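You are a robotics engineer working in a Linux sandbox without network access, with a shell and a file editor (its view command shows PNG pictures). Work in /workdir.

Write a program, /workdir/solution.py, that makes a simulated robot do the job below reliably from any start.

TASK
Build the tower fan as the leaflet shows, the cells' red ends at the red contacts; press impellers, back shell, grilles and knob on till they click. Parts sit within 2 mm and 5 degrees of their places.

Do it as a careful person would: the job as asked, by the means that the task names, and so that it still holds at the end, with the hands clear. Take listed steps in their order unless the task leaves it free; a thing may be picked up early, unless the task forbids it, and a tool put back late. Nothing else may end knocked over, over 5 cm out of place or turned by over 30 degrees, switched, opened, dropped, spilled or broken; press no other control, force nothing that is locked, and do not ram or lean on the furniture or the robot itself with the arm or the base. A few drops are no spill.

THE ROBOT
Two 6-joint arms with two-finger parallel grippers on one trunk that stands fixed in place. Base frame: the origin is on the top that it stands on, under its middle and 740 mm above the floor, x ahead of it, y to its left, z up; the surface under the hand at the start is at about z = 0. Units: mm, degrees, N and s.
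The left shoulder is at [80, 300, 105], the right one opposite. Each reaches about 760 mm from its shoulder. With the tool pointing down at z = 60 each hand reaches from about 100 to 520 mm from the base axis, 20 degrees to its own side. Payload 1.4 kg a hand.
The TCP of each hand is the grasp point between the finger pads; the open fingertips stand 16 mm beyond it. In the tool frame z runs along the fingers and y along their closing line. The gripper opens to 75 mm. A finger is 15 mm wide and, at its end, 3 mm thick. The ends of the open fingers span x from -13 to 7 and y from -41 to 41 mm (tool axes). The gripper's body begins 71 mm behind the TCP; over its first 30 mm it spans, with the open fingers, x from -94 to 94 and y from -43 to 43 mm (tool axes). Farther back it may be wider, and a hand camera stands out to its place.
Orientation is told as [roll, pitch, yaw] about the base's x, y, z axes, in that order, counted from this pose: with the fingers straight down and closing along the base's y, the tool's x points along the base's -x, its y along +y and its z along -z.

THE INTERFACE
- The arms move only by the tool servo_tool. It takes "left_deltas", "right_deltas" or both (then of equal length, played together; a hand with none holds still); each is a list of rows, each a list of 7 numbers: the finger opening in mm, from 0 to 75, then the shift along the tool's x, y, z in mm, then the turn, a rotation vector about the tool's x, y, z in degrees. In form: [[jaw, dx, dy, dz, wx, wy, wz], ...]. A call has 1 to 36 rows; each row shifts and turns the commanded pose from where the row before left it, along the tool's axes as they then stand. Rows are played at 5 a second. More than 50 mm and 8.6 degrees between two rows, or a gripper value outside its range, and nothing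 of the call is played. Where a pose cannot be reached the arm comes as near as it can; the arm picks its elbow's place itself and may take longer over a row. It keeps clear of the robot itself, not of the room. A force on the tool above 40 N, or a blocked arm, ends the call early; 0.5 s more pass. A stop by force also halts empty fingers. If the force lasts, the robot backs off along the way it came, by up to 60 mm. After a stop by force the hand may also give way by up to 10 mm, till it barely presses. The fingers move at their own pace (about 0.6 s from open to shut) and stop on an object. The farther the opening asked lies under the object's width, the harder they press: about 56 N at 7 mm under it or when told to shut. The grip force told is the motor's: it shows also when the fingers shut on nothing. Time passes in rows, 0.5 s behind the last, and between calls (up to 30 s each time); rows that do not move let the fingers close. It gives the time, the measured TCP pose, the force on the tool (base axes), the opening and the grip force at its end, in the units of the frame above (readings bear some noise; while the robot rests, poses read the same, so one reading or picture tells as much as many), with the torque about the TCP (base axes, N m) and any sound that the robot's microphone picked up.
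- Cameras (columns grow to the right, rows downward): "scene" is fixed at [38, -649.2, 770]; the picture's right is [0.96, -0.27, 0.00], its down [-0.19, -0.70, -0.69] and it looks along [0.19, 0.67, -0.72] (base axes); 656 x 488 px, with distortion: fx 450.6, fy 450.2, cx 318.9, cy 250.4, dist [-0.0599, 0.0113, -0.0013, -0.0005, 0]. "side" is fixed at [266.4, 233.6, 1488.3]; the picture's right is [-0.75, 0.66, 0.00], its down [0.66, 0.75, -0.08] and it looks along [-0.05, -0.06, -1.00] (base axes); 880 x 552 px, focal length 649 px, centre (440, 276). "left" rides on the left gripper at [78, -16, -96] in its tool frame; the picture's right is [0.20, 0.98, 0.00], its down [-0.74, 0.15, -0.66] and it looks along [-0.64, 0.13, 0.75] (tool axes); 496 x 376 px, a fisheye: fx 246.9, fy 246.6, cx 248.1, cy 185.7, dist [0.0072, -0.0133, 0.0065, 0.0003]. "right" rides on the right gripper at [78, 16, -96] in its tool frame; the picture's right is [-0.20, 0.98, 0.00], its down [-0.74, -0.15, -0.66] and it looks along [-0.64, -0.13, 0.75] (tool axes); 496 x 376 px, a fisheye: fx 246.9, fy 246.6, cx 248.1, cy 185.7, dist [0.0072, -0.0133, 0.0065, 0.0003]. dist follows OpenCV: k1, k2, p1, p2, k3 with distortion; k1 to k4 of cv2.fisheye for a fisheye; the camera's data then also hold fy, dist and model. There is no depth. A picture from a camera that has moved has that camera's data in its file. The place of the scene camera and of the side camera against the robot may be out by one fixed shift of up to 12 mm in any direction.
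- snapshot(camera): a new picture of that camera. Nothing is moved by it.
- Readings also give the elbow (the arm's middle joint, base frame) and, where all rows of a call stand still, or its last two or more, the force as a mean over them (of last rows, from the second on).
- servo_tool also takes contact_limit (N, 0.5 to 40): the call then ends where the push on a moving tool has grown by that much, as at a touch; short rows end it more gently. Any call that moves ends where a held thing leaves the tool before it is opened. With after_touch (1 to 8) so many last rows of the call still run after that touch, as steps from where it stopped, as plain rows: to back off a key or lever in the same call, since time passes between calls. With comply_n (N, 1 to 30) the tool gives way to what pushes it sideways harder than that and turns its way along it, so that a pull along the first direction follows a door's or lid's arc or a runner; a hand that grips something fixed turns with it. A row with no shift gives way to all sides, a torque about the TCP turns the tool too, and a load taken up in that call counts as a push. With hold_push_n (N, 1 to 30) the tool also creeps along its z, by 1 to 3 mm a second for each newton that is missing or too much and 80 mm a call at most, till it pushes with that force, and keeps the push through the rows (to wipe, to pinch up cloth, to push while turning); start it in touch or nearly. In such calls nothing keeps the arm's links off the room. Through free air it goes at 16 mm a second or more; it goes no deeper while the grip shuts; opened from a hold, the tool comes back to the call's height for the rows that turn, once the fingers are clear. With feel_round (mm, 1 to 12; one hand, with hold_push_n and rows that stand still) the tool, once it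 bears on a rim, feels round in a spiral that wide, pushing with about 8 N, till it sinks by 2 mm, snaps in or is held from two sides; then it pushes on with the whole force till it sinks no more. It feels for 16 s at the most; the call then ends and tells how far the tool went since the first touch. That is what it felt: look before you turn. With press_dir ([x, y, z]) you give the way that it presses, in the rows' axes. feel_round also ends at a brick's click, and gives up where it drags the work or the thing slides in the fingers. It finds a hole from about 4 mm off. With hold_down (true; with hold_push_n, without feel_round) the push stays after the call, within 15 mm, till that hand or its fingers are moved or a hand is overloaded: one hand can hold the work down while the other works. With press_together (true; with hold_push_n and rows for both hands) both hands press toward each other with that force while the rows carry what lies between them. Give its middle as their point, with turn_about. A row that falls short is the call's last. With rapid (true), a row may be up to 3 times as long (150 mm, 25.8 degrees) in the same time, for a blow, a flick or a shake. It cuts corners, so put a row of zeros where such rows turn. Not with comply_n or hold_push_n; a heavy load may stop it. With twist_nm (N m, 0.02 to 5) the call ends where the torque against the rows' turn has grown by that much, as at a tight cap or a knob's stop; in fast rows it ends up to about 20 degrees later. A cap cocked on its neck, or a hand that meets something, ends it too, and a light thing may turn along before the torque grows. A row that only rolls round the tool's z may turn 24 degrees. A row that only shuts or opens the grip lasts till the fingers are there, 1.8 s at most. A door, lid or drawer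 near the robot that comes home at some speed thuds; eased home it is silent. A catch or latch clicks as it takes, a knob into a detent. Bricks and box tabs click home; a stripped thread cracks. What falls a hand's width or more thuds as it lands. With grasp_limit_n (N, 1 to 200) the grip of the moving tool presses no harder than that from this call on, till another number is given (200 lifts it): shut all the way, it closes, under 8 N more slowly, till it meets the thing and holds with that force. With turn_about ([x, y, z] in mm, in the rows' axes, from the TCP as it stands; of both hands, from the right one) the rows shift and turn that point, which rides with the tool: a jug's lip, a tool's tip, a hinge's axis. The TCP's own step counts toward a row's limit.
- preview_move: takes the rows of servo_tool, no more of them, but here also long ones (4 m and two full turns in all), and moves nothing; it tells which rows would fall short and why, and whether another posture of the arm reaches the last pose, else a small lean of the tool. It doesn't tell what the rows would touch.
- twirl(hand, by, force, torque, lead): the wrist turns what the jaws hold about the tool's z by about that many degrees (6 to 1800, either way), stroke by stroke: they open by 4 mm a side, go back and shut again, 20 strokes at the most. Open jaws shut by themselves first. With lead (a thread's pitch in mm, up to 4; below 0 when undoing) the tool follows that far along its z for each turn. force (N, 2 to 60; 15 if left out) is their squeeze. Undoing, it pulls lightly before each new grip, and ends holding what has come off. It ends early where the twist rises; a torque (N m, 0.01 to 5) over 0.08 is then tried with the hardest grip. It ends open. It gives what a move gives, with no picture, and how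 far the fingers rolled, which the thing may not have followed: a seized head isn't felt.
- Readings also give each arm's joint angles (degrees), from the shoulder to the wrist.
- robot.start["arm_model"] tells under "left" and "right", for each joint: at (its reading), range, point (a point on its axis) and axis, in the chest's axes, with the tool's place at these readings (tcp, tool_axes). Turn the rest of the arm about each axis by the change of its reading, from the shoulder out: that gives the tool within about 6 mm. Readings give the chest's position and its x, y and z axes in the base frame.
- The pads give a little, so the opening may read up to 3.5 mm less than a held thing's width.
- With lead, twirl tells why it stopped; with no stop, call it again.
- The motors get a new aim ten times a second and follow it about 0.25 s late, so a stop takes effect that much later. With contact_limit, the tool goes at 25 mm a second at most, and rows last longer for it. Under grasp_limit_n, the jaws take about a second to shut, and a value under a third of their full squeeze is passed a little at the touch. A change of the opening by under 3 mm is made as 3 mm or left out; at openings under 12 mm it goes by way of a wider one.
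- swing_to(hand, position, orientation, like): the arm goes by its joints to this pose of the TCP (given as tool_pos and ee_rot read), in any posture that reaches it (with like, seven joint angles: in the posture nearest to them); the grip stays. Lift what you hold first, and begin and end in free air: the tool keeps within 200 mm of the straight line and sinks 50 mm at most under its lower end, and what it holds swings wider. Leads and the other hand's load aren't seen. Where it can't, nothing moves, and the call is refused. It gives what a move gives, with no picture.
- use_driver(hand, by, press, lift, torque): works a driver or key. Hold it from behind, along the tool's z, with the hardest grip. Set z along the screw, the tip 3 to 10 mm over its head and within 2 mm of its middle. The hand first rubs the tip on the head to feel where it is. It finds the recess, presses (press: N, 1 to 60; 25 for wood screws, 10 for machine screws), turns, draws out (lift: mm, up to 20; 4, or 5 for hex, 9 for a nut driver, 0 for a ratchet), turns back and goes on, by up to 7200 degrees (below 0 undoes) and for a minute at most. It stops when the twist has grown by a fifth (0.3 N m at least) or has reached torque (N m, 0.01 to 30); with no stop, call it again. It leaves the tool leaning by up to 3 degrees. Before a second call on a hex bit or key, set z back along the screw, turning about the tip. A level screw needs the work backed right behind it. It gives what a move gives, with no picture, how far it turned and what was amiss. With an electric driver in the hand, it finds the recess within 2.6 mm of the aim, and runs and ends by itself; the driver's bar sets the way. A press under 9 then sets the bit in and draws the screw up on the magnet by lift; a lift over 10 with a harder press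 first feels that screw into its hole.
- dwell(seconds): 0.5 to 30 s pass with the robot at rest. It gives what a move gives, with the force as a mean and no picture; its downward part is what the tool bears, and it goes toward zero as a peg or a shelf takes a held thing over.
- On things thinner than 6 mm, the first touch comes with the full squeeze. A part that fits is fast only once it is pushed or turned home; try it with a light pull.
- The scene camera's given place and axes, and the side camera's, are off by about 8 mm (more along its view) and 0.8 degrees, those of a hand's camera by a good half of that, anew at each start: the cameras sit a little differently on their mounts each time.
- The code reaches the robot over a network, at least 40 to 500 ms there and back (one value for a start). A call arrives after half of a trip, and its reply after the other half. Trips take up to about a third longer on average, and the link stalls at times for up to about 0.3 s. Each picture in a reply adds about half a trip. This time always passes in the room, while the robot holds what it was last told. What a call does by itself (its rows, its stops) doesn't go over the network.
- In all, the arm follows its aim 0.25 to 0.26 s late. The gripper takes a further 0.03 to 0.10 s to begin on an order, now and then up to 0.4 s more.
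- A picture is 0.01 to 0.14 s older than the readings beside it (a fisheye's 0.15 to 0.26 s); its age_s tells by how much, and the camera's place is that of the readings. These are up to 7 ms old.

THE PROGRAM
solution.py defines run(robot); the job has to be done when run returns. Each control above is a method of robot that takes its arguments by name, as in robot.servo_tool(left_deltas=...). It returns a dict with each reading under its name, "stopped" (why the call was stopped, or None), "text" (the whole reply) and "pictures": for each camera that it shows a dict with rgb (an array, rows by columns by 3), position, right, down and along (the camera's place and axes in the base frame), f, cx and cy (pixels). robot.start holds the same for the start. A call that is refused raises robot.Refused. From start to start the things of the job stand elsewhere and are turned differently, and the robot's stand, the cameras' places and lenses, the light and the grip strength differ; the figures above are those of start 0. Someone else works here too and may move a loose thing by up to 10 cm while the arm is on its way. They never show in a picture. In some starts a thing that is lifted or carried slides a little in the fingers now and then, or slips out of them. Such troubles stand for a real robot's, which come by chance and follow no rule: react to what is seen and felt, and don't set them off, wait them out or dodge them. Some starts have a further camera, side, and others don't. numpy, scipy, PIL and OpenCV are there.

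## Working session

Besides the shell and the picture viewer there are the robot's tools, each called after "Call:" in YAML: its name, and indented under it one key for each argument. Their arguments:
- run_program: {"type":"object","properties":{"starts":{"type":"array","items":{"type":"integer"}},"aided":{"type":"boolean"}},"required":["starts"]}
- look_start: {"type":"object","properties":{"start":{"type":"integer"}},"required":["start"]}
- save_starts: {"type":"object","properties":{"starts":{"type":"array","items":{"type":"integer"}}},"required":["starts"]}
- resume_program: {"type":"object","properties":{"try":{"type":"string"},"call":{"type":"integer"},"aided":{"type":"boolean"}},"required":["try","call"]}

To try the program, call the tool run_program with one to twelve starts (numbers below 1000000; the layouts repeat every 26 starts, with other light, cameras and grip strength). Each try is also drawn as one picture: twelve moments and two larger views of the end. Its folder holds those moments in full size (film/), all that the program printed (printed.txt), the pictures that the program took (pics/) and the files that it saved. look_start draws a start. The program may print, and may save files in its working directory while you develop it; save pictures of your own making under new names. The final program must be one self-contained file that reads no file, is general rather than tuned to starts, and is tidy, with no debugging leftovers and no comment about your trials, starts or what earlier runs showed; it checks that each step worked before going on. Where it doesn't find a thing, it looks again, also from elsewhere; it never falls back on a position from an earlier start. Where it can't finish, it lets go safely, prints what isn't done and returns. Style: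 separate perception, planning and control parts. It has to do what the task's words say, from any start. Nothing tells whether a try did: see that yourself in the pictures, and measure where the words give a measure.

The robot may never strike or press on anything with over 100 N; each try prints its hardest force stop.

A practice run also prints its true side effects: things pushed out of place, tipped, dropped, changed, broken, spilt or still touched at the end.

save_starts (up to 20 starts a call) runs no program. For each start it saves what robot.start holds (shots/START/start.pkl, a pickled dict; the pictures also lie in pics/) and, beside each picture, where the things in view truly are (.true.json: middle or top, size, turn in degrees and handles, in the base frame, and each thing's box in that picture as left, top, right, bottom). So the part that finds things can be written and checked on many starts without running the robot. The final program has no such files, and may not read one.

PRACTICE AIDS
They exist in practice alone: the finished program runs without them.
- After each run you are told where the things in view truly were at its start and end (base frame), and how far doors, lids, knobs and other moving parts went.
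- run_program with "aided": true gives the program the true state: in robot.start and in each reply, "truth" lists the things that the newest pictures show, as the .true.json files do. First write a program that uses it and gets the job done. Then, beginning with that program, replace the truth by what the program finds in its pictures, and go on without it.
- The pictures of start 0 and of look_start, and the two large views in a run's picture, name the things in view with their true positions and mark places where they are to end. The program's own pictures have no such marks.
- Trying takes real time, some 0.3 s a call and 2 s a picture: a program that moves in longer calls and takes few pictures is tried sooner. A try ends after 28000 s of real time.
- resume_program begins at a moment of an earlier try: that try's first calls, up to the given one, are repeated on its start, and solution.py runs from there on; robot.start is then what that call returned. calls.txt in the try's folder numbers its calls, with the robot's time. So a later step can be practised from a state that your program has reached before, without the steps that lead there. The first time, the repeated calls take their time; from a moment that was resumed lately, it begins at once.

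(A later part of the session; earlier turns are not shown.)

```bash
cd /workdir && cat src/l_grasp.py src/m_arm.py
```

```text
# ======================================================= planning: grasps and seats

@dataclass(frozen=True)
class Handling:
    """How a kind of part is held and built in."""
    height: float                                       # of the fingertips over the part's underside
    width: float                                        # that the gripper reads when it holds the part
    across: tuple                                       # the hand's yaws against the part; none if any will do
    seat: float                                         # height of its underside in the front shell's frame
    clear: float                                        # this far over its seat it is clear of everything
    entry: float                                        # and this far over it a close fit begins
    slack: float                                        # how far off it may be aimed there
    clicks: bool


HANDLING = {
    MOTOR: Handling(20, 48.7, (), -15.1, 19.5, 15.1, 0.8, False),
    IMPELLER: Handling(5, 33.0, (), 16.4, 12, 7, 0.8, True),
    DUCT: Handling(10.5, 47.0, (), 11.3, 24, 5.5, 0.8, False),
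    CELL: Handling(5.8, 16.4, (0, 180), -3.9, 17, 12.5, 0.6, False),
    BOARD: Handling(7.5, 12.8, (0, 90, 180, 270), -2.3, 16, 6.5, 0.5, False),
    BACK: Handling(17, 59.6, (0, 180), 0.8, 54, 13, 0.8, True),
    GRILLE: Handling(4.3, 56.6, (), 40, 15, 3, 0.8, True),
    KNOB: Handling(5, 20.5, (), 40, 14, 9, 0.6, True),
}
SEATS = {MOTOR: [(x, 0) for x in WELLS], IMPELLER: [(x, 0) for x in WELLS], DUCT: [(x, 0) for x in WELLS],
         CELL: [(-73.5, -15.5), (-73.5, 15.5)], BOARD: [(BOARD_X, 0)], BACK: [(0, 0)],
         GRILLE: [(x, 0) for x in WELLS], KNOB: [(BOARD_X, 0)]}
FINGERTIP = np.array([-1.5, 0, 15.2])
HOVER = 55.0                                            # the hand looks at a part from this far over its grasp
APPROACH = 20.0                                         # and comes straight down to it from this far


@dataclass(frozen=True)
class Grasp:
    """A way for an arm to hold a part."""
    rig: Rig
    yaw: float                                          # of the hand against the part
    lean: float                                         # of the fingers, about their closing line
    roll: float                                         # of the hand round a cell's axis
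    ease: float = 0.0

    @property
    def rolled(self):
        return CELL_AXIS @ flat(0, 0, 0, self.roll) @ inv(CELL_AXIS)

    def tool(self, kind, frame):
        """The tool's pose on a part that lies at a level frame."""
        tips = frame @ self.rolled @ flat(0, 0, HANDLING[kind].height + 4 * abs(math.sin(self.lean * RAD)), self.yaw)
        return tips @ DOWN @ pose(turn=(0, -self.lean, 0)) @ pose(-FINGERTIP)

    def placing(self, kind, held, frame):
        """The tool's pose that brings a part to a frame; held is the part's true pose in the tool's frame."""
        turn = yaw_of(inv(frame @ self.rolled) @ self.tool(kind, frame) @ held)
        if HANDLING[kind].across:
            turn = kind.period * round(turn / kind.period)
        return frame @ self.rolled @ flat(0, 0, 0, turn) @ inv(held)

    def likeness(self, other):
        apart = (wrap(self.yaw - other.yaw) / 30, (self.lean - other.lean) / 14, (self.roll - other.roll) / 14)
        return (self.rig is other.rig) * math.exp(-norm(apart) ** 2)

    def opening(self, kind):
        return min(75.0, HANDLING[kind].width + 20 - 0.4 * abs(self.roll))


@dataclass(frozen=True)
class Plan:
    """To take a part and bring it to a frame: its seat or, on the way there, a place on the table."""
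    ease: float
    part: Part
    take: Grasp
    put: Grasp
    frame: np.ndarray
    seated: bool


def rated(space, grasp, tool, rise, hover, hand):
    """The grasp with its ease, for a tool that comes from hover mm over a pose, the last rise mm straight down."""
    rig = grasp.rig
    postures = [reach(rig, tool), reach(rig, raised(tool, rise))]
    if any(angles is None for angles in postures):
        return None
    margin, room = min(12, *(joint_margin(angles - rig.offset) for angles in postures)), 15
    for angles in postures + [stance(rig, raised(tool, hover))]:
        room = -99 if angles is None else min(room, space.room(angles, hand))
        if room < -12:
            return None
    ease = min(room, 4 * room) + 0.5 * margin - 0.02 * abs(postures[0][5])
    return replace(grasp, ease=ease - 0.3 * max(grasp.lean, -1.5 * grasp.lean) - 0.4 * abs(grasp.roll))


def all_grasps(rig, kind, leans, rolls=(0,)):
    return [Grasp(rig, *way) for way in itertools.product(HANDLING[kind].across or range(0, 360, 15), leans, rolls)]


def table_grasps(world, rigs, part, frame):
    """The ways to take a part from a frame on the table, or to put it there. Those like a failed one count less."""
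    kind, found = part.kind, []
    rolls = (0, -10, 10, -20, 20) if kind is CELL and frame[2, 3] == 0 else (0,)
    for rig in rigs:
        space = Space(world, rig, part)
        for grasp in all_grasps(rig, kind, range(-24, 41, 8), rolls) * int(norm(frame[:2, 3] - foot_of(rig)) < 720):
            grasp = rated(space, grasp, grasp.tool(kind, frame), APPROACH, HOVER, hand_balls(rig.side, grasp.opening(kind)))
            if grasp:
                blame = sum(grasp.likeness(other) for other in part.failed) if frame is part.pose else 0
                found.append(replace(grasp, ease=grasp.ease - 30 * blame))
    return found


def seat_grasps(world, rigs, kind, seat):
    """The ways to hold a part while it is built in. The fingers have most room at the shell's sides."""
    found, rise = [], HANDLING[kind].clear + 4
    for rig in rigs:
        space = Space(world, rig)
        for grasp in all_grasps(rig, kind, (0, 8, 16)):
            off_line = abs(wrap(grasp.yaw, 180))
            if off_line <= (30 if kind is GRILLE else 90):
                grasp = rated(space, grasp, grasp.tool(kind, world.shell @ seat), rise, rise + 8, hand_balls(rig.side, None))
                found += [replace(grasp, ease=grasp.ease - 0.06 * off_line)] if grasp else []
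    return found


def free_seats(world, kind):
    seats = [flat(x, y, HANDLING[kind].seat) for x, y in SEATS[kind]]
    return [seat for seat in seats
            if not any(part.kind is kind and norm((part.pose - seat)[:2, 3]) < 10 for part in world.built)]


def best_of(plans):
    return max(filter(None, plans), key=lambda plan: plan.ease, default=None)


def pair_up(part, takes, puts, frame, seated):
    """The best plan from a way to take a part and a way to put it that hold it alike, or None."""
    period = part.kind.period if HANDLING[part.kind].across else 15
    return best_of(Plan(take.ease + put.ease, part, take, put, frame, seated) for take in takes for put in puts
                   if take.rig is put.rig and take.lean == put.lean and wrap(take.yaw - put.yaw, period) == 0)


def free_places(world, part):
    """Level frames on the bare table where a part would have room."""
    posts, bare = np.vstack([world.posts(part), FIXTURES]), distance_from(~world.table)
    frames = []
    for yaw in range(0, round(part.kind.period), 15) if HANDLING[part.kind].across else [0]:
        spots = MAP[::2, ::2][(bare[::2, ::2] > 24) & (abs(MAP[::2, ::2] - (300, 0, 0)) < (185, 480, 1)).all(2)]
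        bodies = np.array(bodies_at(part.kind.bodies, flat(0, 0, 0, yaw)))
        middles = spots[:, None, :2] + bodies[:, :2]
        gaps = (norm(middles[:, :, None] - posts[:, :2]) - posts[:, 2]).min(2) - bodies[:, 2]
        edges = bare[map_index(middles)] - bodies[:, 2]
        rooms = np.minimum(gaps.min(1), edges.min(1) + 12)
        frames += [(min(room, 35), flat(*spot, yaw)) for spot, room in zip(spots, rooms) if room > 16]
    return frames


def plan_detour(world, rigs, part, takes, seat, puts):
    """A plan to put a part down at a place from where an arm can build it in, or None."""
    def promise(place):
        room, frame = place
        first, second = (min(norm(frame[:2, 3] - foot_of(rig)) for rig in arms) for arms in (takers, builders))
        return room - 0.25 * max(0, first - 400) - 0.25 * max(0, second - 350) - 0.2 * max(0, 200 - min(first, second))

    takers, builders = ({grasp.rig for grasp in grasps} for grasps in (takes, puts))
    tried, plans = [], []
    for _, frame in sorted(free_places(world, part), key=promise, reverse=True):
        if any(norm(frame[:2, 3] - other[:2, 3]) + abs(wrap(yaw_of(frame) - yaw_of(other))) < 40 for other in tried):
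            continue
        tried.append(frame)
        there = table_grasps(world, rigs, part, frame)
        first, second = pair_up(part, takes, there, frame, False), pair_up(part, there, puts, seat, True)
        if first and second:
            plans.append(replace(first, ease=first.ease + second.ease))
        if len(plans) >= 5 or len(tried) >= 150:
            break
    return best_of(plans)


def plan_next(world, rigs, kind):
    """A plan that brings a loose part of a kind nearer to a free seat, or None.

    The parts are shared out among the seats so that as few as can be need a detour.
    """
    parts, seats = world.of_kind(kind), free_seats(world, kind)
    takes = [table_grasps(world, rigs, part, part.pose) for part in parts]
    puts = [seat_grasps(world, rigs, kind, seat) for seat in seats]
    direct = {(p, s): pair_up(parts[p], takes[p], puts[s], seats[s], True)
              for p in range(len(parts)) for s in range(len(seats))}
    shares = [[direct[p, s] for s, p in enumerate(order) if p < len(parts) and direct[p, s]]
              for order in itertools.permutations(range(max(len(parts), len(seats))), len(seats))]
    share = max(shares, key=lambda plans: sum(20 + plan.ease for plan in plans))
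    if share:
        return share[0]
    return best_of(plan_detour(world, rigs, part, ways, seats[0], puts[0])
                   for part, ways in zip(parts, takes) if ways and puts[0])


# ================================================================ control: one arm

FRICTION = np.array([0.35, 0.93, 0.93, 0.68, 0.65, 0.6])    # how far each joint trails its aim
STIFFNESS = np.array([80, 80, 80, 10, 10, 10]) * RAD        # N m for a degree


class Arm:
    """Moves one arm by its joints, allowing for their offsets, play and friction."""

    def __init__(self, robot, hand):
        self.robot, self.hand, self.side = robot, hand, SIDES[hand]
        self.reply = robot.start
        self.aim = read_tool(robot.start, hand)
        self.q = read_joints(robot.start, hand)
        self.rig = Rig(self.side, self.q)
        self.way, self.bias = np.zeros(6), np.array([0, 0, -0.2, 0, 0, 0])
        self.jaw = 75.0
        self.load = None
        self.clicked = False

    @property
    def angles(self):
        return self.rig.angles(self.q, self.way)

    @property
    def tool(self):
        return self.rig.tool(self.angles)

    @property
    def width(self):
        return self.reply[self.hand + '_grip_width']

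    def snapshot(self):
        picture = Picture(self.robot.snapshot(camera=self.hand)['pictures'][self.hand], self.width)
        return View(picture, self.rig, self.q, self.way)

    def look(self):
        view = self.snapshot()
        hide_hand(view.picture, self.rig.mount)
        return view

    def rows_to(self, aims):
        """A row for each aim, which are joint readings, and more rows where one would be too long."""
        rows, tool, last = [], self.aim, inverse(self.side, self.aim)
        for aim in aims:
            step = twist_of(inv(tool) @ forward(self.side, aim))
            count = 1 + int(max(norm(step[:3]) / 45, norm(step[3:]) / 8))
            for part in range(1, count + 1):
                before, tool = tool, forward(self.side, last + (aim - last) * part / count)
                rows.append([self.jaw] + twist_of(inv(before) @ tool).round(5).tolist())
            last = aim
        return rows

    def send(self, aims, jaw=None):
        self.jaw = self.jaw if jaw is None else float(np.clip(jaw, 0, 75))
        rows = self.rows_to(aims)
        for first in range(0, len(rows), 36):
            self.reply = self.robot.servo_tool(**{self.hand + '_deltas': rows[first:first + 36]})
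            self.clicked |= any(sound in str(self.reply.get('heard')) for sound in ('snap', 'click'))
            cause = self.reply['stopped'] or next((key for key in self.reply if 'out of reach' in key), None)
            if cause:
                self.aim_here()
                raise Trouble(f'the {self.hand} arm was stopped: {cause}')
        self.aim = forward(self.side, aims[-1])
        self.take_readings(aims)

    def aim_here(self):
        """After a stop it isn't known where the arm is aimed; a swing to where it stands settles that."""
        self.aim = read_tool(self.reply, self.hand)
        with contextlib.suppress(self.robot.Refused):
            self.reply = self.robot.swing_to(hand=self.hand, position=list(self.reply[self.hand + '_tool_pos']),
                                             orientation=list(self.reply[self.hand + '_ee_rot']),
                                             like=list(self.reply[self.hand + '_joint angles']))
        self.take_readings([])

    def take_readings(self, aims):
        """Reads the joints, and works out from the aims on the way which way each of them last turned."""
        q, turns, before = read_joints(self.reply, self.hand), [], self.q
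        for aim in aims:
            turns.append(np.clip(before, aim - self.bias - FRICTION - 0.3, aim - self.bias + FRICTION + 0.3) - before)
            before = before + turns[-1]
        for turn in turns + [np.where(abs(before - self.q) > 0.3, 0, q - before)]:
            self.way = np.clip(self.way + np.where(abs(turn) > 0.06, turn, 0) / 0.15, -1, 1)
        self.q = q

    def aims_for(self, path):
        """Aims that lead the links through the angles of a path. Joints that need not turn are left at rest."""
        aims, last, way, lead = [], self.angles, self.way, np.zeros(6)
        for angles in path:
            turns = abs(angles - last) > 0.12
            way = np.where(turns, np.sign(angles - last), way)
            last, lead = np.where(turns, angles, last), np.where(turns, way * FRICTION, lead)
            aims.append(np.where(lead != 0, angles - self.rig.offset + self.rig.play * way + lead, self.q) + self.bias)
        return aims

    def follow(self, path, jaw=None, rest=1, free=True):
        """Moves along a path of link angles. In free air it learns from how far off it ends."""
        start, aims = self.angles, self.aims_for(path)
        self.send(aims + aims[-1:] * rest, jaw)
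        if free and rest:
            run = abs(path[-1] - (path[-3] if len(path) > 2 else start)) > 0.5
            self.bias = np.clip(self.bias + 0.15 * run * np.clip(path[-1] - self.angles, -0.5, 0.5), -0.6, 0.6)

    def go_straight(self, tool, step=12, free=True):
        self.follow(straight(self.rig, self.tool, tool, step), free=free)

    def rise(self, height):
        self.go_straight(raised(self.tool, height), 8, False)

    def relax(self):
        self.send([self.q + self.bias])

    def grip(self, jaw):
        self.relax()
        self.send([inverse(self.side, self.aim)], jaw)

    def lower(self, tool, slack):
        """Comes straight down to a pose, and tries again till its height is right within slack."""
        allowance = 0.0
        for _ in range(7):
            self.go_straight(raised(tool, allowance), 5, False)
            miss = (self.tool - tool)[:3, 3]
            if abs(miss[2]) < slack and norm(miss[:2]) < 3.5:
                return
            allowance = np.clip(allowance - 0.35 * miss[2], -3, 3)
            self.go_straight(raised(tool, 9), 5)
        raise Trouble(f'the {self.hand} hand does not get down to its place')

    def sinking(self):
        """The joints' turns that lower the tool by a millimetre."""
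        return np.linalg.solve(jacobian(self.side, self.angles, self.tool[:3, 3]), [0, 0, -1, 0, 0, 0])

    def settle(self, tool):
        """Comes closely to a pose near by. Each joint backs off first, since it can't make a very small step."""
        goal = reach(self.rig, tool, 1.0)
        if goal is None:
            raise Trouble(f'the {self.hand} arm does not reach its place')
        back = 4 * self.sinking()
        back = np.where(abs(back) > 0.1, np.sign(back), np.where(self.way < 0, -1, 1)) * np.maximum(abs(back), 0.9)
        for _ in range(5):
            miss = twist_of(inv(tool) @ self.tool)
            if norm(miss[:2]) < 2.2 and abs(miss[2]) < 2 and norm(miss[3:]) < 1:
                return
            self.follow([goal - back] * 2 + [goal - back / 2, goal])

    def dipped(self, held, depth):
        """The links' angles when the shoulder alone has lowered a frame that is held in the tool by a depth."""
        slope = jacobian(self.side, self.angles, (self.tool @ held)[:3, 3])[2, 1]
        return self.angles - np.eye(6)[1] * depth / slope

    def miss(self, held, frame, span):
        """By how much a held frame would miss another if the shoulder lowered it: x, y, and the turn at span mm."""
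        at = self.rig.tool(self.dipped(held, (self.tool @ held - frame)[2, 3])) @ held
        return np.array([*(frame - at)[:2, 3], wrap(yaw_of(frame) - yaw_of(at)) * RAD * span])

    def trim(self, held, frame, span, slack):
        """Turns the wrist, in several tries, till a held frame would miss another by less than slack."""
        allowance = np.zeros(6)
        for _ in range(12):
            miss = self.miss(held, frame, span)
            miss[2] *= abs(miss[2]) > 0.7 * slack
            slope = jacobian(self.side, self.angles, (self.tool @ held)[:3, 3])[[0, 1, 5], 3:]
            slope[2] *= RAD * max(span, 1)
            turn = np.linalg.solve(slope, miss)
            turn = np.append(np.zeros(3), turn * (abs(turn) * norm(slope.T) > 0.7 * slack))
            if norm(miss) < slack or not turn.any():
                return
            goal = self.angles + turn
            first, last = self.aims_for([goal - np.sign(turn) * np.where(abs(turn) < 0.5, 0.9, 0.2), goal])
            self.send([first] * 2 + [last + allowance * (turn != 0)] * 2)
            allowance += 0.25 * (turn != 0) * (goal - self.angles)

    def press(self, held, force):
        """Presses a frame that is held in the tool straight down."""
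        torques = -force * jacobian(self.side, self.angles, (self.tool @ held)[:3, 3])[2] / RAD / 1000
        lead = np.sign(self.sinking()) * (abs(self.sinking()) > 0.02) * FRICTION / 2
        self.send([self.q + self.bias + lead + torques / STIFFNESS] * 3)
```

```bash
cd /workdir && cat src/n_job.py
```

```text
# ================================================= control: moving and looking about

SCAN = np.array([[10, 7, 95, 72, 60, 95], [-14, 8, 84, 74, 79, 85], [20, 8, 92, 75, 90, 20], [-4, 10, 90, 84, 106, -32],
                 [14, -12, 125, 83, 138, -80], [29, -13, 127, 74, 136, -103]], float)


class Workplace:
    """Both arms, and what they know of the room."""

    def __init__(self, robot):
        self.world = World()
        self.arms = [Arm(robot, hand) for hand in SIDES]
        self.rigs = [arm.rig for arm in self.arms]
        self.parked = set()

    def arm_of(self, rig):
        return self.arms[self.rigs.index(rig)]

    def cross(self, arm, goal, jaw, rest):
        if goal is None:
            raise Trouble(f'the {arm.hand} arm does not reach its place')
        points = hand_points(arm.side, max(jaw or 0, arm.width))
        if arm.load:
            points = np.vstack([points, load_points(arm.load.part.kind, arm.load.held)])
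        arm.follow(route(self.world, arm.rig, arm.angles, goal, points), jaw, rest)

    def park(self, arm):
        if arm not in self.parked:
            self.cross(arm, parking(self.world, arm.rig), None, 0)
            self.parked.add(arm)

    def travel(self, arm, goal, jaw=None):
        """Takes an arm to link angles, with the other arm out of its way."""
        for other in self.arms:
            if other is not arm:
                self.park(other)
        self.parked.discard(arm)
        self.cross(arm, goal, jaw, 2)

    def survey(self):
        """Looks over the table with both hands, finds the parts, and calibrates the arms on them."""
        world = self.world
        for arm in self.arms:
            views = []
            for count, goal in enumerate(SCAN):
                path = [lifted(arm.rig, angles, 125) for angles in between(arm.angles, goal, 6)]
                arm.follow(path + [goal], 0 if count % 2 else 75, rest=2)
                views.append(arm.snapshot())
            arm.rig.learn_mount([view.picture for view in views[:5]])
            for view in views:
                hide_hand(view.picture, arm.rig.mount)
            world.views += views
        world.shell = find_shell(world.views, front_outline, SHELL_TOP)
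        if world.shell is None:
            raise Trouble('the front shell is not to be seen')
        world.draw_map()
        self.calibrate_on_shell(True)
        self.calibrate_on_shell(False)
        for arm in self.arms:
            for goal in shell_views(world, arm.rig):
                self.travel(arm, goal, 0)
                world.views.append(arm.look())
        sightings = self.calibrate_on_shell(False)
        self.seek_back_shell(world.views)
        for view in world.views:
            world.take_stock(view)
        calibrate_on_parts(world, self.rigs, sightings)
        world.draw_map()

    def calibrate_on_shell(self, widely):
        world = self.world
        sightings = [(view, 'shell', fit) for view in world.views
                     for fit in [sight_front_shell(view, world.shell, widely)] if fit]
        places = {'shell': world.shell}
        calibrate(self.rigs, places, sightings, 5)
        world.shell = places['shell']
        return sightings

    def seek_back_shell(self, views):
        back = find_shell(views, back_outline, 0, self.world.shell)
        if back is not None:
            self.world.note(BACK, back, 9)

    def search(self, kind):
        """Looks from place to place till a loose part of a kind is known."""
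        for _ in range(25):
            if self.world.of_kind(kind):
                return
            rig, goal = best_view(self.world, self.rigs)
            self.travel(self.arm_of(rig), goal, 0)
            view = self.arm_of(rig).look()
            if kind is BACK:
                self.seek_back_shell([view])
            self.world.take_stock(view)
        raise Trouble(f'no {kind.name} is to be seen')


# ================================================================== control: the job

NUDGES = [(0, 0), (1, 0), (-1, 0), (0, 1), (0, -1), (1.6, 0.8), (-1.6, -0.8), (1.6, -0.8), (-1.6, 0.8)]
SEATED = 2.6                                            # a part that is no higher over its seat has gone in


@dataclass
class Load:
    """A held part, with its pose in the tool's frame as it was gripped and as it was last seen."""
    part: Part
    grasp: Grasp
    gripped: np.ndarray
    held: np.ndarray
    support: float = 0.0


class Builder(Workplace):
    """Takes the parts one by one and builds them in."""

    def __init__(self, robot):
        super().__init__(robot)
        self.shell = None                               # the front shell's pose as the working arm last saw it

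    def build(self):
        self.survey()
        for kind, count in KIT.items():
            for _ in range(5 + 4 * count):
                if not free_seats(self.world, kind):
                    break
                self.search(kind)
                try:
                    self.advance(kind)
                except Trouble as trouble:
                    print(f'Trying again: {trouble}.')
                    self.recover()
            if free_seats(self.world, kind):
                raise Trouble(f'a {kind.name} could not be built in')

    def advance(self, kind):
        """Builds in a part of a kind, or moves it to where it can be taken for that."""
        plan = plan_next(self.world, self.rigs, kind)
        if plan is None:
            for part in self.world.of_kind(kind):
                part.barred.clear()
            raise Trouble(f'no way is left to take a {kind.name}')
        arm = self.arm_of(plan.take.rig)
        self.take(arm, plan.part, plan.take)
        if plan.seated:
            self.insert(arm, plan)
            self.check_seated(arm, plan)
        else:
            plan.part.barred.clear()
            self.put_down(arm, plan.put, plan.frame)

    def recover(self):
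        """Gets the hands free and clear after a step that did not work."""
        for arm in self.arms:
            if arm.load and arm.width < HANDLING[arm.load.part.kind].width - 7:
                self.world.lose(arm.load.part, levelled(arm.tool, 0))
                arm.load = None
            if arm not in self.parked and arm.tool[2, 3] < 115:
                arm.rise(min(55, 120 - arm.tool[2, 3]))
            if arm.load:
                self.put_down(arm, arm.load.grasp, arm.load.part.pose)

    # ------------------------------------------------------------ on the table

    def take(self, arm, part, grasp):
        """Grasps a part that lies on the table, and lifts it."""
        kind, how = part.kind, HANDLING[part.kind]
        self.travel(arm, stance(arm.rig, raised(grasp.tool(kind, part.pose), HOVER)), grasp.opening(kind))
        view = arm.look()
        self.world.take_stock(view)
        seen, tool = self.aim_at(view, part, grasp, 18)
        part.barred.append(grasp)
        arm.go_straight(raised(tool, APPROACH), 15)
        seen, tool = self.aim_at(arm.look(), part, grasp, 4)
        arm.lower(tool, 1.3 if kind is CELL else 2)
        held = inv(arm.tool) @ seen @ grasp.rolled
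        held[1, 3] = 0
        arm.grip(0)
        width = arm.width
        if abs(width - how.width) > 3.5:
            arm.grip(grasp.opening(kind))
            raise Trouble(f'the fingers shut to {width} mm on the {kind.name}')
        arm.load = Load(part, grasp, held, held)
        self.world.loose.remove(part)
        arm.rise(25)
        self.sight_load(arm, arm.look())

    def aim_at(self, view, part, grasp, doubt):
        """A loose part's pose as a view shows it, and the tool's pose on it."""
        seen = locate(view, part, doubt) if part in self.world.loose else None
        if seen is None:
            self.world.lose(part, part.pose)
            raise Trouble(f'the {part.kind.name} is not where it was')
        frame = seen if HANDLING[part.kind].across else flat(*seen[:3, 3], yaw_of(part.pose))
        shift = twist_of(inv(part.pose) @ frame)
        part.pose = levelled(seen, lying_height(part.kind, seen))
        if norm(shift[:2]) > 12 or abs(shift[5]) > 10:
            raise Trouble(f'the {part.kind.name} has moved')
        return seen, grasp.tool(part.kind, frame)

    def put_down(self, arm, grasp, frame):
        """Puts the held part down at a frame on the table."""
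        load, kind = arm.load, arm.load.part.kind
        self.travel(arm, stance(arm.rig, raised(grasp.placing(kind, load.held, frame), 35)))
        self.sight_load(arm, arm.look())
        tool = grasp.placing(kind, load.held, frame)
        arm.go_straight(raised(tool, 7), 10)
        self.sink(arm, tool, -1.5)
        load.part.pose = levelled(arm.tool @ load.held @ inv(grasp.rolled), frame[2, 3])
        self.world.loose.append(load.part)
        self.let_go(arm, grasp.opening(kind))

    def sink(self, arm, tool, low, entry=math.inf):
        """Lowers the held part in light steps toward a pose of the tool, till it is that low over it or stops.

        Down to the height entry only the shoulder turns, which keeps the part best in line. Gives the height.
        """
        held, stalls = arm.load.held, 0
        height = ((arm.tool - tool) @ held)[2, 3]
        while height > low and stalls < 2:
            if height > entry - 1.5 > 0:
                arm.follow([arm.dipped(held, max(4, height - entry + 2.5))], rest=2, free=False)
            else:
                arm.go_straight(raised(tool, height - 4 - 1.5 * stalls), 2.5, False)
            height, before = ((arm.tool - tool) @ held)[2, 3], height
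            stalls = stalls + 1 if before - height < 1 else 0
        return height

    def let_go(self, arm, jaw):
        arm.grip(jaw)
        arm.load = None
        arm.rise(40)

    def sight_load(self, arm, view):
        """Updates the pose of the held part, which may have slid in the fingers, from a view."""
        load, picture, outline = arm.load, view.picture, arm.load.part.kind.outline
        expected = inv(arm.rig.mount) @ load.gripped
        start = expected if load.part.kind is BACK else seek(picture, outline, expected, 8, picture.hidden)[1]
        fit = fit_outline(picture, outline, expected, (2.5, 2.5, 1.2, 0.7, 0.7, 6), (6, 5, 4, 3, 2, 2, 2), start=start)
        load.held, load.support = arm.rig.mount @ fit.seen_at, fit.support
        return fit

    # ------------------------------------------------------------ in the shell

    def insert(self, arm, plan):
        """Lowers the held part into its seat and presses it home. Where it catches, it tries a little aside."""
        kind, how = plan.part.kind, HANDLING[plan.part.kind]
        self.shell = self.world.shell
        tool = raised(plan.put.placing(kind, arm.load.held, self.shell @ plan.frame), how.clear)
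        if kind is BACK:
            self.look_past(arm, tool)
        self.travel(arm, stance(arm.rig, raised(tool, 12)))
        tool = self.sight_seat(arm, plan)
        arm.go_straight(raised(tool, how.clear), 5)
        arm.settle(raised(tool, how.clear))
        arm.clicked = False
        for nudge in NUDGES:
            if not 2 < (arm.tool - tool)[2, 3] - how.entry < 7:
                arm.go_straight(raised(tool, how.entry + 4.5), 6)
            tool = self.line_up(arm, plan, nudge)
            if self.sink(arm, tool, 1, how.entry) < SEATED + how.clicks and self.press_home(arm, how.clicks):
                return
        raise Trouble(f'the {kind.name} does not go in')

    def look_past(self, arm, tool):
        """Looks at the assembly from a little aside, since the held back shell would hide it."""
        points, obstacles = hand_points(arm.side, 60), self.world.obstacles()
        sides = [pose(side * 50 * self.shell[:3, 1]) @ raised(tool, 4) for side in (-1, 1)]
        aside = max(sides, key=lambda side: min(20, clearance(self.world, obstacles, apply(side, points)))
                    + min(10, joint_margin(arm.rig.solve(side))))
        self.travel(arm, stance(arm.rig, aside))
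        view = arm.look()
        self.sight_load(arm, view)
        self.sight_assembly(arm, view)

    def sight_assembly(self, arm, view):
        """Updates the front shell's pose from a view, unless too little of it shows."""
        world, hidden = self.world, view.picture.hidden
        if arm.load:
            hidden = hiding(view.picture, arm.load.part.kind, inv(arm.rig.mount) @ arm.load.held)
        fit = fit_outline(view.picture, assembly_outline(world.built), inv(view.camera) @ world.shell,
                          (2, 2, 1, 0.4, 0.4, 0.5), (8, 6, 4, 3, 2, 2), hidden)
        if fit.shown > 0.1 and fit.support > 0.6:
            self.shell = view.camera @ fit.seen_at
            world.shell = moved(world.shell, twist_of(inv(world.shell) @ self.shell) * (0.2, 0.2, 0, 0, 0, 0.2))
        return fit

    def sight_seat(self, arm, plan):
        """Looks at the held part and the assembly, and gives the tool's pose that seats the part."""
        view = arm.look()
        self.sight_load(arm, view)
        self.sight_assembly(arm, view)
        return plan.put.placing(plan.part.kind, arm.load.held, self.shell @ plan.frame)

    def line_up(self, arm, plan, nudge):
        """Brings the held part closely over its seat, moved by a nudge. Gives the tool's pose that seats it there."""
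        kind, how = plan.part.kind, HANDLING[plan.part.kind]
        span = max(math.hypot(x, y) + radius for x, y, radius, _ in kind.bodies) if how.across else 0
        for looks in range(4):
            tool = pose(self.shell[:3, :2] @ nudge) @ self.sight_seat(arm, plan)
            held = arm.load.held
            entry = raised(tool, how.entry) @ held
            if norm(arm.miss(held, entry, span)) < how.slack:
                break
            arm.trim(held, entry, span, 0.75 * how.slack)
        return tool

    def press_home(self, arm, clicks):
        """Presses the held part down; one that clicks, harder and harder till it does. Tells whether it is home."""
        for force in (14, 18, 22, 26, 30, 33) if clicks else (5,):
            if not arm.clicked:
                arm.press(arm.load.held, force)
        arm.relax()
        return arm.clicked or not clicks

    def check_seated(self, arm, plan):
        """Lets go of a part that has gone in, and looks whether it sits in its place."""
        kind = plan.part.kind
        self.sight_seat(arm, plan)
        seat = flat(*plan.frame[:3, 3], yaw_of(inv(self.shell) @ arm.tool @ arm.load.held))
        self.let_go(arm, arm.width + (7 if kind is CELL else 11))
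        view = arm.look()
        self.world.built.append(Part(kind, plan.frame if HANDLING[kind].across else seat))
        return view

    def finish(self):
        for arm in self.arms:
            self.park(arm)


def run(robot):
    builder = Builder(robot)
    try:
        builder.build()
        print('The fan is built.')
    except Trouble as trouble:
        print(f'Not done: {trouble}.')
    builder.finish()
```

```bash
cd /workdir && cat ex.py dev.py sv.py plantest.py summ.sh ed.py build.sh sol_dev.py; cat truths.py | head -40
```

```text
# dev: logging wrappers
from dev import *
import fan,os,io,traceback
cv2.setNumThreads(0)
LOG=[]; CALLS=[]; TAG=['']; ROB=[None]
class Spy:
    def __init__(s,robot): s.r=robot; s.start=robot.start; s.Refused=robot.Refused; s.n=0; s.last=robot.start; s.truth=robot.start.get('truth',[]); ROB[0]=s
    def __getattr__(s,name):
        f=getattr(s.r,name)
        def g(**k):
            try: r=f(**k)
            except s.Refused as e: note('  REFUSED',name,str(e)[:200]); raise
            s.n+=1
            if 't' in r and name!='preview_move': s.last=r
            if r.get('truth'): s.truth=r['truth']
            if r.get('stopped') or name=='swing_to' or any('reach' in q for q in r): note('  STOP',s.n,name,{a:b for a,b in r.items() if a=='t' or not(a.startswith(('left_','right_','chest')) or a in('pictures','truth','text'))})
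            if r.get('heard'): note('    heard',r['heard'],s.n)
            CALLS.append(dict(n=s.n,name=name,tag=TAG[0],rows=len(k.get('left_deltas') or k.get('right_deltas') or []),reply={a:b for a,b in r.items() if a not in('pictures','truth','text')})); return r
        return g
def snapshot(self):
    s=self.robot.snapshot(camera=self.hand); data=s['pictures'][self.hand]
    v=View(Picture(data,self.width),self.rig,self.q,self.way)
    LOG.append(dict(h=self.hand,tag=TAG[0],pic={k:x for k,x in data.items() if k!='rgb'},jaw=self.width,q=self.q,way=self.way,truth=self.robot.truth,t=self.reply['t'],n=self.robot.n,load=self.load and (self.load.part.kind.name,self.load.gripped.copy(),self.load.held.copy()))); return v
Arm.snapshot=snapshot
_send=Arm.send
def send(self,aims,jaw=None,**k):
    try: _send(self,aims,jaw,**k)
    finally: CALLS[-1].update(h=self.hand,aim=aims[-1],q=self.q,way=self.way,bias=self.bias.copy(),tool=self.tool)
Arm.send=send
F=[None]
def fmt(x):
    if isinstance(x,(float,np.floating)): return '%.2f'%x
    if isinstance(x,np.ndarray): return '['+' '.join('%.1f'%v for v in x.ravel())+']'
    return x
def note(*a):
    if F[0] is None: F[0]=open('notes.txt','w')
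    print(*map(fmt,a),file=F[0],flush=True)
fan.print=lambda *a: note('PRINT',*a)
def save(B,**k): pickle.dump(dict(log=LOG,calls=CALLS,rigs={a.hand:a.rig for a in B.arms},shell=B.world.shell,built=[(p.kind.name,p.pose) for p in B.world.built],**k),open('log.pkl','wb'))
def truth_near(kind,p):
    c=[t for t in ROB[0].truth if kind.name in t['name']]
    return min(c,key=lambda t:norm(np.array(t['centre'][:2])-p[:2])) if c else None
def tfmt(t,T): return t and f"{fmt(apply(inv(T),t['centre']))} z{t['foot_top_z']} tilt {t['tilt']} yaw {t['yaw']}"
class Pk(pickle.Pickler):
    def persistent_id(s,o):
        if isinstance(o,Spy): return 'robot'
        if isinstance(o,Kind): return o.name
class Up(pickle.Unpickler):
    def persistent_load(s,i): return s.robot if i=='robot' else {k.name:k for k in KIT}[i]
def checkpoint(B):
    robot=ROB[0]; B.arms[0].relax(); V=B.world.views; B.world.views=[[v for v in V if v.rig is r][-1] for r in B.rigs]
    with open('ck_%d_%.2f.pkl'%(robot.n,robot.last['t']),'wb') as f: Pk(f).dump((B.__dict__,robot.n,robot.last['left_tool_pos'],robot.last['right_tool_pos']))
    B.world.views=V
def restore(B):
    robot=ROB[0]
    if robot.start.get('t',1)==0: return False
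    for f in sorted(glob.glob('/workdir/runs/*/ck_*_%.2f.pkl'%robot.start['t']),reverse=True):
        u=Up(open(f,'rb')); u.robot=robot; d,n,p,p2=u.load()
        if norm(np.subtract(p,robot.start['left_tool_pos']))+norm(np.subtract(p2,robot.start['right_tool_pos']))<1: B.__dict__.update(d); robot.n=n; note('restored',f); return True
    raise Exception('no checkpoint %s'%robot.start['t'])
def wrap_(cls,name,after=None,before=None):
    f=getattr(cls,name)
    def g(self,*a,**k):
        n=ROB[0].n; old=TAG[0]; TAG[0]=name
        try:
            pre=before and before(self,*a,**k); r=f(self,*a,**k)
        finally: TAG[0]=old
        if after: after(self,r,ROB[0].n-n,pre,*a,**k)
        return r
    setattr(cls,name,g)
def force(arm): return np.array(arm.reply[arm.hand+'_ft_force'])
_survey=Workplace.survey
def survey(B):
    if not restore(B):
        _survey(B); W=B.world
        note('SURVEY',ROB[0].last['t'],twist_of(W.shell),{k.name:len(W.of_kind(k))-n for k,n in KIT.items() if len(W.of_kind(k))!=n},'cpu %.0f'%time.process_time())
Workplace.survey=survey
_plan=fan.plan_next
def plan_(W,rigs,kind):
    p=_plan(W,rigs,kind)
    if p: note(kind.name.upper(),'LR'[p.take.rig.side<0],p.part.pose[:3,3],'->','seat' if p.seated else 'table',p.frame[:2,3],'yaw',p.take.yaw,p.put.yaw,'lean',p.take.lean,'roll',p.take.roll,'ease %.0f'%p.ease,'ck',ROB[0].n,'t %.0f'%ROB[0].last['t'])
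    return p
fan.plan_next=plan_
wrap_(Builder,'advance',before=lambda B,k: checkpoint(B))
wrap_(Workplace,'search',lambda B,r,n,p,k: n and note('SEARCH',k.name,n,'calls'))
wrap_(Builder,'aim_at',lambda B,r,n,p,v,part,g,d: note('  seen',r[0][:3,3],'truth',tfmt(truth_near(part.kind,r[0][:3,3]),levelled(r[0],0))))
wrap_(Arm,'lower',lambda a,r,n,p,T,s: note('  lower',n,(a.tool-T)[:3,3],force(a)))
wrap_(Arm,'settle',lambda a,r,n,p,T: note('  settle',n,twist_of(inv(T)@a.tool)))
wrap_(Arm,'trim',lambda a,r,n,p,h,f,sp,s: note('   trim',n,p,a.miss(h,f,sp)),lambda a,h,f,sp,s: a.miss(h,f,sp))
wrap_(Arm,'press',lambda a,r,n,p,h,f: note('   press',f,'dz',(a.tool@h)[2,3]-p,force(a)),lambda a,h,f:(a.tool@h)[2,3])
wrap_(Builder,'sight_load',lambda B,r,n,p,a,v: note('   load',ROB[0].n,'w',a.width,r.support,r.shown,twist_of(inv(a.load.gripped)@a.load.held)))
wrap_(Builder,'sight_assembly',lambda B,r,n,p,a,v: note('   asm',r.support,r.shown,twist_of(inv(B.world.shell)@v.camera@r.seen_at)))
wrap_(Builder,'sink',lambda B,r,n,p,a,T,*x: note('  sink',n,'h',r,p,twist_of(inv(T@a.load.held)@a.tool@a.load.held),force(a)),lambda B,a,T,*x: ((a.tool-T)@a.load.held)[2,3])
for nm in('take','put_down','insert','line_up','look_past','recover','let_go'): wrap_(Builder,nm)
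def _chk(B,r,n,p,a,plan):
    note('  DONE',tfmt(truth_near(plan.part.kind,(B.world.shell@plan.frame)[:3,3]),B.world.shell@plan.frame))
wrap_(Builder,'check_seated',_chk)
_init=Builder.__init__; BB=[None]
def init(B,robot): _init(B,robot); BB[0]=B
Builder.__init__=init
def dev_run(robot):
    try: fan.run(Spy(robot))
    except Exception: note(traceback.format_exc()); print('crash')
    finally: note('END t',ROB[0].last['t'],'calls',ROB[0].n,'pics',len(LOG),'cpu %.0f'%time.process_time()); save(BB[0])
from fan import *; import lib,pickle,glob,time,sys
from mont import montage
np.set_printoptions(precision=2,suppress=True,linewidth=170)
KS=[0,1,3,5,6,9,11,14,16,18,21,23]
ldp=lib.ldp
def NOM(h): s=SIDES[h]; return flat(78,-16*s,-96,90-11.6*s)@pose(turn=(-41,0,0))
def show(P,items=(),s=2,box=None,gain=1.3,mask=None):
    im=np.clip(P.rgb[:,:,::-1]*gain,0,255).astype(np.uint8)
    if mask is not None: im[mask>0,1]//=2
    x0,y0,x1,y1=box if box is not None else (0,0,496,376)
    im=cv2.warpAffine(im,np.array([[s,0,(.5-x0)*s-.5],[0,s,(.5-y0)*s-.5]],float),(int((x1-x0)*s),int((y1-y0)*s)),flags=cv2.INTER_CUBIC)
    for it in items:
        T,O=it[:2]; col=it[2] if len(it)>2 else (0,0,255)
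        if callable(O): e=inv(T)[:3,3]; O=O(e,max(1,norm(e)/120))
        for u in (P.project(apply(T,O[:,:3]))+.5-(x0,y0))*s-.5:
            if abs(u).max()<3000: cv2.circle(im,(int(u[0]*16),int(u[1]*16)),6 if s>2 else 1,col,-1,cv2.LINE_AA,4)
    return im
def crop(P,T,items,r=45,s=4,c=(0,0,10),**k):
    u=P.project(apply(T,c)); return show(P,items,s,(u[0]-r,u[1]-r,u[0]+r,u[1]+r),**k)
def out(ims,cols,lab=None,f='a'): cv2.imwrite(f'/workdir/v/{f}.png',montage(ims,cols,lab))
def scan(k,run='009'):
    D=ldp(f'runs/{run}_start{k}/scan.pkl'); rigs={h:Rig(SIDES[h],np.array([.5,25,75,81,89.3,.7])) for h in SIDES}; V=[]; way={}
    for d in D:
        h=d['h']; way[h]=np.where(abs(d['dir'])>1.5,np.sign(d['dir']),way.get(h,0))
        V.append(View(Picture(d['pic'],d['r'][h+'_grip_width']),rigs[h],read_joints(d['r'],h),way[h]))
    for r in rigs.values():
        Ps=[v.picture for v in V if v.rig is r]; r.learn_mount([Ps[i] for i in (0,3,7,7)])
        for P in Ps: hide_hand(P,r.mount)
    return rigs,V[:12],D[0]['r']['truth']
def load(k,run='010',fresh=True):
    D=ldp(f'runs/{run}_start{k}/log.pkl'); rigs={h:Rig(SIDES[h],np.array([.5,25,75,81,89.3,.7])) for h in SIDES} if fresh else D['rigs']; V=[]
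    for l in D['log']:
        if 'rgb' not in l['pic']: l['pic']['rgb']=cv2.imread(sorted(f for f in glob.glob(f'runs/{run}_start{k}/pics/*.png') if '/000_' not in f)[len(V)])[:,:,::-1]
        v=View(Picture(l['pic'],l['jaw']),rigs[l['h']],l['q'],l['way']); v.tag=l['tag']; v.truth=l.get('truth'); v.h=l['h']; v.t=l['t']; v.n=l.get('n'); v.load=l.get('load'); V.append(v)
    for h,r in rigs.items():
        if fresh: r.learn_mount([v.picture for v in V if v.h==h][:5])
    for v in V: hide_hand(v.picture,v.rig.mount)
    return rigs,V,D
def mapim(W,truth=(),s=4):
    im=np.where(W.table[...,None],(90,120,150),(40,40,40)).astype(np.uint8); im[W.headroom<=0]=(220,220,220)
    im=cv2.resize(im[::-1,::-1].copy(),None,fx=s,fy=s,interpolation=cv2.INTER_NEAREST)
    px=lambda x,y:(int((MAP.shape[1]-.5-(y-MAP[0,0,1])/MAP_CELL)*s),int((MAP.shape[0]-.5-(x-MAP[0,0,0])/MAP_CELL)*s))
    for x,y,r,t in W.obstacles(): cv2.circle(im,px(x,y),int(r/MAP_CELL*s),(0,255,0),1)
    for t in truth: cv2.circle(im,px(*t['centre'][:2]),3,(0,0,255),-1)
    return im
def ck(k,run,n=None):
    import ex
    fs=sorted(glob.glob(f'runs/{run}_start{k}/ck_*.pkl'),key=lambda f:int(f.split('ck_')[1].split('_')[0]))
    f=fs[0] if n is None else [f for f in fs if int(f.split('ck_')[1].split('_')[0])<=n][-1]
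    u=ex.Up(open(f,'rb')); u.robot=None; return u.load()[0]
def mpx(x,y,s=4): return (int((MAP.shape[1]-.5-(y-MAP[0,0,1])/MAP_CELL)*s),int((MAP.shape[0]-.5-(x-MAP[0,0,0])/MAP_CELL)*s))
# offline replay of the survey on recorded views -> cache/w_K.pkl ; usage: sv.py [part n]
from dev import *
import fan,truths,json,os
cv2.setNumThreads(0)
RUN={k:r for r in('013','016','017') for k in range(26) if os.path.exists(f'runs/{r}_start{k}')}
class Pk(pickle.Pickler):
    def persistent_id(s,o):
        if isinstance(o,Kind): return o.name
class Up(pickle.Unpickler):
    def persistent_load(s,i): return {k.name:k for k in KIT}[i]
def views_of(k,run=None):
    run=run or RUN[k]; D=ldp(f'runs/{run}_start{k}/log.pkl'); fs=sorted(f for f in glob.glob(f'runs/{run}_start{k}/pics/*.png') if '/000_' not in f)
    for l,f in zip(D['log'],fs):
        l['pic']['rgb']=cv2.imread(f)[:,:,::-1]; yield l
class Fake:
    def __init__(s,k): s.start=lib.shot(k%26)
def replay(k,run=None):
    L=views_of(k,run)
    def snapshot(a):
        l=next(L); assert l['h']==a.hand; a.q,a.way=l['q'],l['way']; return View(Picture(l['pic'],l['jaw']),a.rig,l['q'],l['way'])
    Arm.snapshot=snapshot; Arm.follow=lambda *a,**k:None; Workplace.travel=lambda *a,**k:None
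    B=Builder(Fake(k)); B.survey(); return B
def dump(B,k):
    for v in B.world.views: v.picture.rgb=np.clip(v.picture.rgb*1,0,255).astype(np.float16)
    with open(f'cache/w_{k}.pkl','wb') as f: Pk(f).dump((B.world,B.rigs))
def world(k):
    W,rigs=Up(open(f'cache/w_{k}.pkl','rb')).load()
    for v in W.views: v.picture.rgb=v.picture.rgb.astype(np.float32)
    W.__dict__.pop('headroom',0)
    return W,rigs
def kind_of(t): return next(k for k in KIT if k.name in t['name'])
def report(k,W):
    T=truths.truth(k%26); used=set(); miss=[]; err=[]
    for t in T:
        c=[p for p in W.of_kind(kind_of(t)) if norm(p.pose[:2,3]-t['centre'][:2])<20]
        if c: used.add(c[0]); err.append(norm(c[0].pose[:2,3]-t['centre'][:2]))
        else: miss.append((kind_of(t).name,[int(x) for x in t['centre'][:2]]))
    extra=[(p.kind.name,p.pose[:2,3].round().tolist(),round(p.merit,1)) for p in W.loose if p not in used]
    g=[e for e in extra if e[0]=='grille']
    if g: extra.remove(max(g,key=lambda e:e[2]))
    else: miss.append('grille3')
    print(k,'err %.0f'%max(err),'MISS',miss,'EXTRA',extra,flush=True)
if __name__=='__main__':
    ks=[int(x) for x in sys.argv[1].split(',')] if ',' in sys.argv[1] else range(int(sys.argv[1]),26,2)
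    for k in ks:
        B=replay(k); report(k,B.world); dump(B,k)
from dev import *
from truths import truth
SH=ldp('shells.pkl')
def world_for(k):
    W=World(); c=SH[k]; T=truth(k)
    b=[t for t in T if 'back' in t['name']][0]
    y={2:110,3:110,6:-190,7:-190,11:-190,15:0,20:0,14:0,22:200,21:200,23:-110,10:160,0:110,4:0,8:0,19:0,25:110,12:-110,18:190,1:0}.get(k,c[1])
    W.shell=flat(min(280,b['centre'][0]-98),y,25,-90)
    for t in T:
        kind=[q for q in KIT if q.name in t['name']][0]
        W.loose.append(Part(kind,flat(*t['centre'][:2],t['foot_top_z'][0],t['yaw'])))
    B=flat(*b['centre'][:2],0,b['yaw'])
    leaf=apply(inv(W.shell@flat(0,330)),MAP); tall=(abs(leaf[...,0])<213)&(abs(leaf[...,1])<90)
    W.headroom=distance_from(tall)
    nest=apply(inv(W.shell),MAP)
    W.table=~tall&~((abs(nest[...,0])<195)&(abs(nest[...,1])<38))
    return W
if __name__=='__main__':
  for k in map(int,sys.argv[1:]) if sys.argv[1:] else range(26):
    W=world_for(k); rigs=[Rig(s,np.array([.5,25,75,81,89.3,.7])) for s in (1,-1)]; o=[]; t0=time.time()
    for kind in KIT:
        seats=[flat(x,y,HANDLING[kind].seat) for x,y in SEATS[kind]]
        while seats and W.of_kind(kind):
            p=plan_next(W,rigs,kind)
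            if not p: o.append(f'**{kind.name[:3]} NONE {[q.pose[:2,3].round() for q in W.of_kind(kind)]}**'); break
            s=f"{kind.name[:3]}{'LR'[p.take.rig.side<0]}{p.ease:.0f}"+(f"/{p.take.lean}" if p.take.lean else '')+(f"r{p.take.roll}" if p.take.roll else '')
            if p.seated:
                W.loose.remove(p.part); W.built.append(Part(kind,p.frame)); seats=free_seats(W,kind)
                if p.ease<25 or p.take.lean>8: o.append(s)
            else: o.append('['+s+f"{p.part.pose[:2,3].astype(int)}>{p.frame[:2,3].astype(int)}]"); p.part.pose=p.frame.copy()
    print(k,'%.0fs'%(time.time()-t0),*o,flush=True)
#!/bin/bash
for d in $(ls -d runs/$1_start* | sort -t t -k3 -n); do echo "== ${d#*start}"; grep -E "^(SURVEY|PRINT|SEARCH|END|Trace|  STOP|  REFUSED|[A-Za-z]*Error)" $d/notes.txt | sed 's/PRINT Trying again://; s/^SURVEY [0-9.]* \[.*\]/SURVEY/' | cut -c1-${2:-170} | uniq -c | sed 's/^ *1 //; s/^ *//' ; done
def sub(f,a,b):
    f='/workdir/src/'+f; s=open(f).read(); assert s.count(a)==1,(f,a,s.count(a)); open(f,'w').write(s.replace(a,b))
def span(f,a,b,new):
    f='/workdir/src/'+f; s=open(f).read(); assert s.count(a)==1,(f,a,s.count(a)); i=s.index(a); j=s.index(b,i) if b else len(s); open(f,'w').write(s[:i]+new+s[j:])
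#!/bin/bash
cd /workdir && cat src/*.py > fan.py && python3 -c "import fan"
import sys
sys.path.insert(0,"/workdir")
from ex import dev_run as run
import json,glob
def truth(i):
    T={}
    for f in glob.glob(f'/workdir/shots/{i}/pics/*.true.json'):
        for t in json.load(open(f))['things']:
            T[(t['name'],tuple(t.get('centre',t.get('top',[]))))]=t
    return sorted(T.values(),key=lambda t:t['name'])
if __name__=='__main__':
    for i in range(26):
        print('---',i)
        last=None
        for t in truth(i):
            if t['name']!=last: print(('\n' if last else '')+t['name'],t['size'],end=': ')
            last=t['name']
            ex={k:v for k,v in t.items() if k not in('name','centre','size','yaw','tilt','foot_top_z','box')}
            print(tuple(int(x) for x in t['centre']),int(t['yaw']),t['tilt'] or '',ex or '',end='; ')
        print()
```

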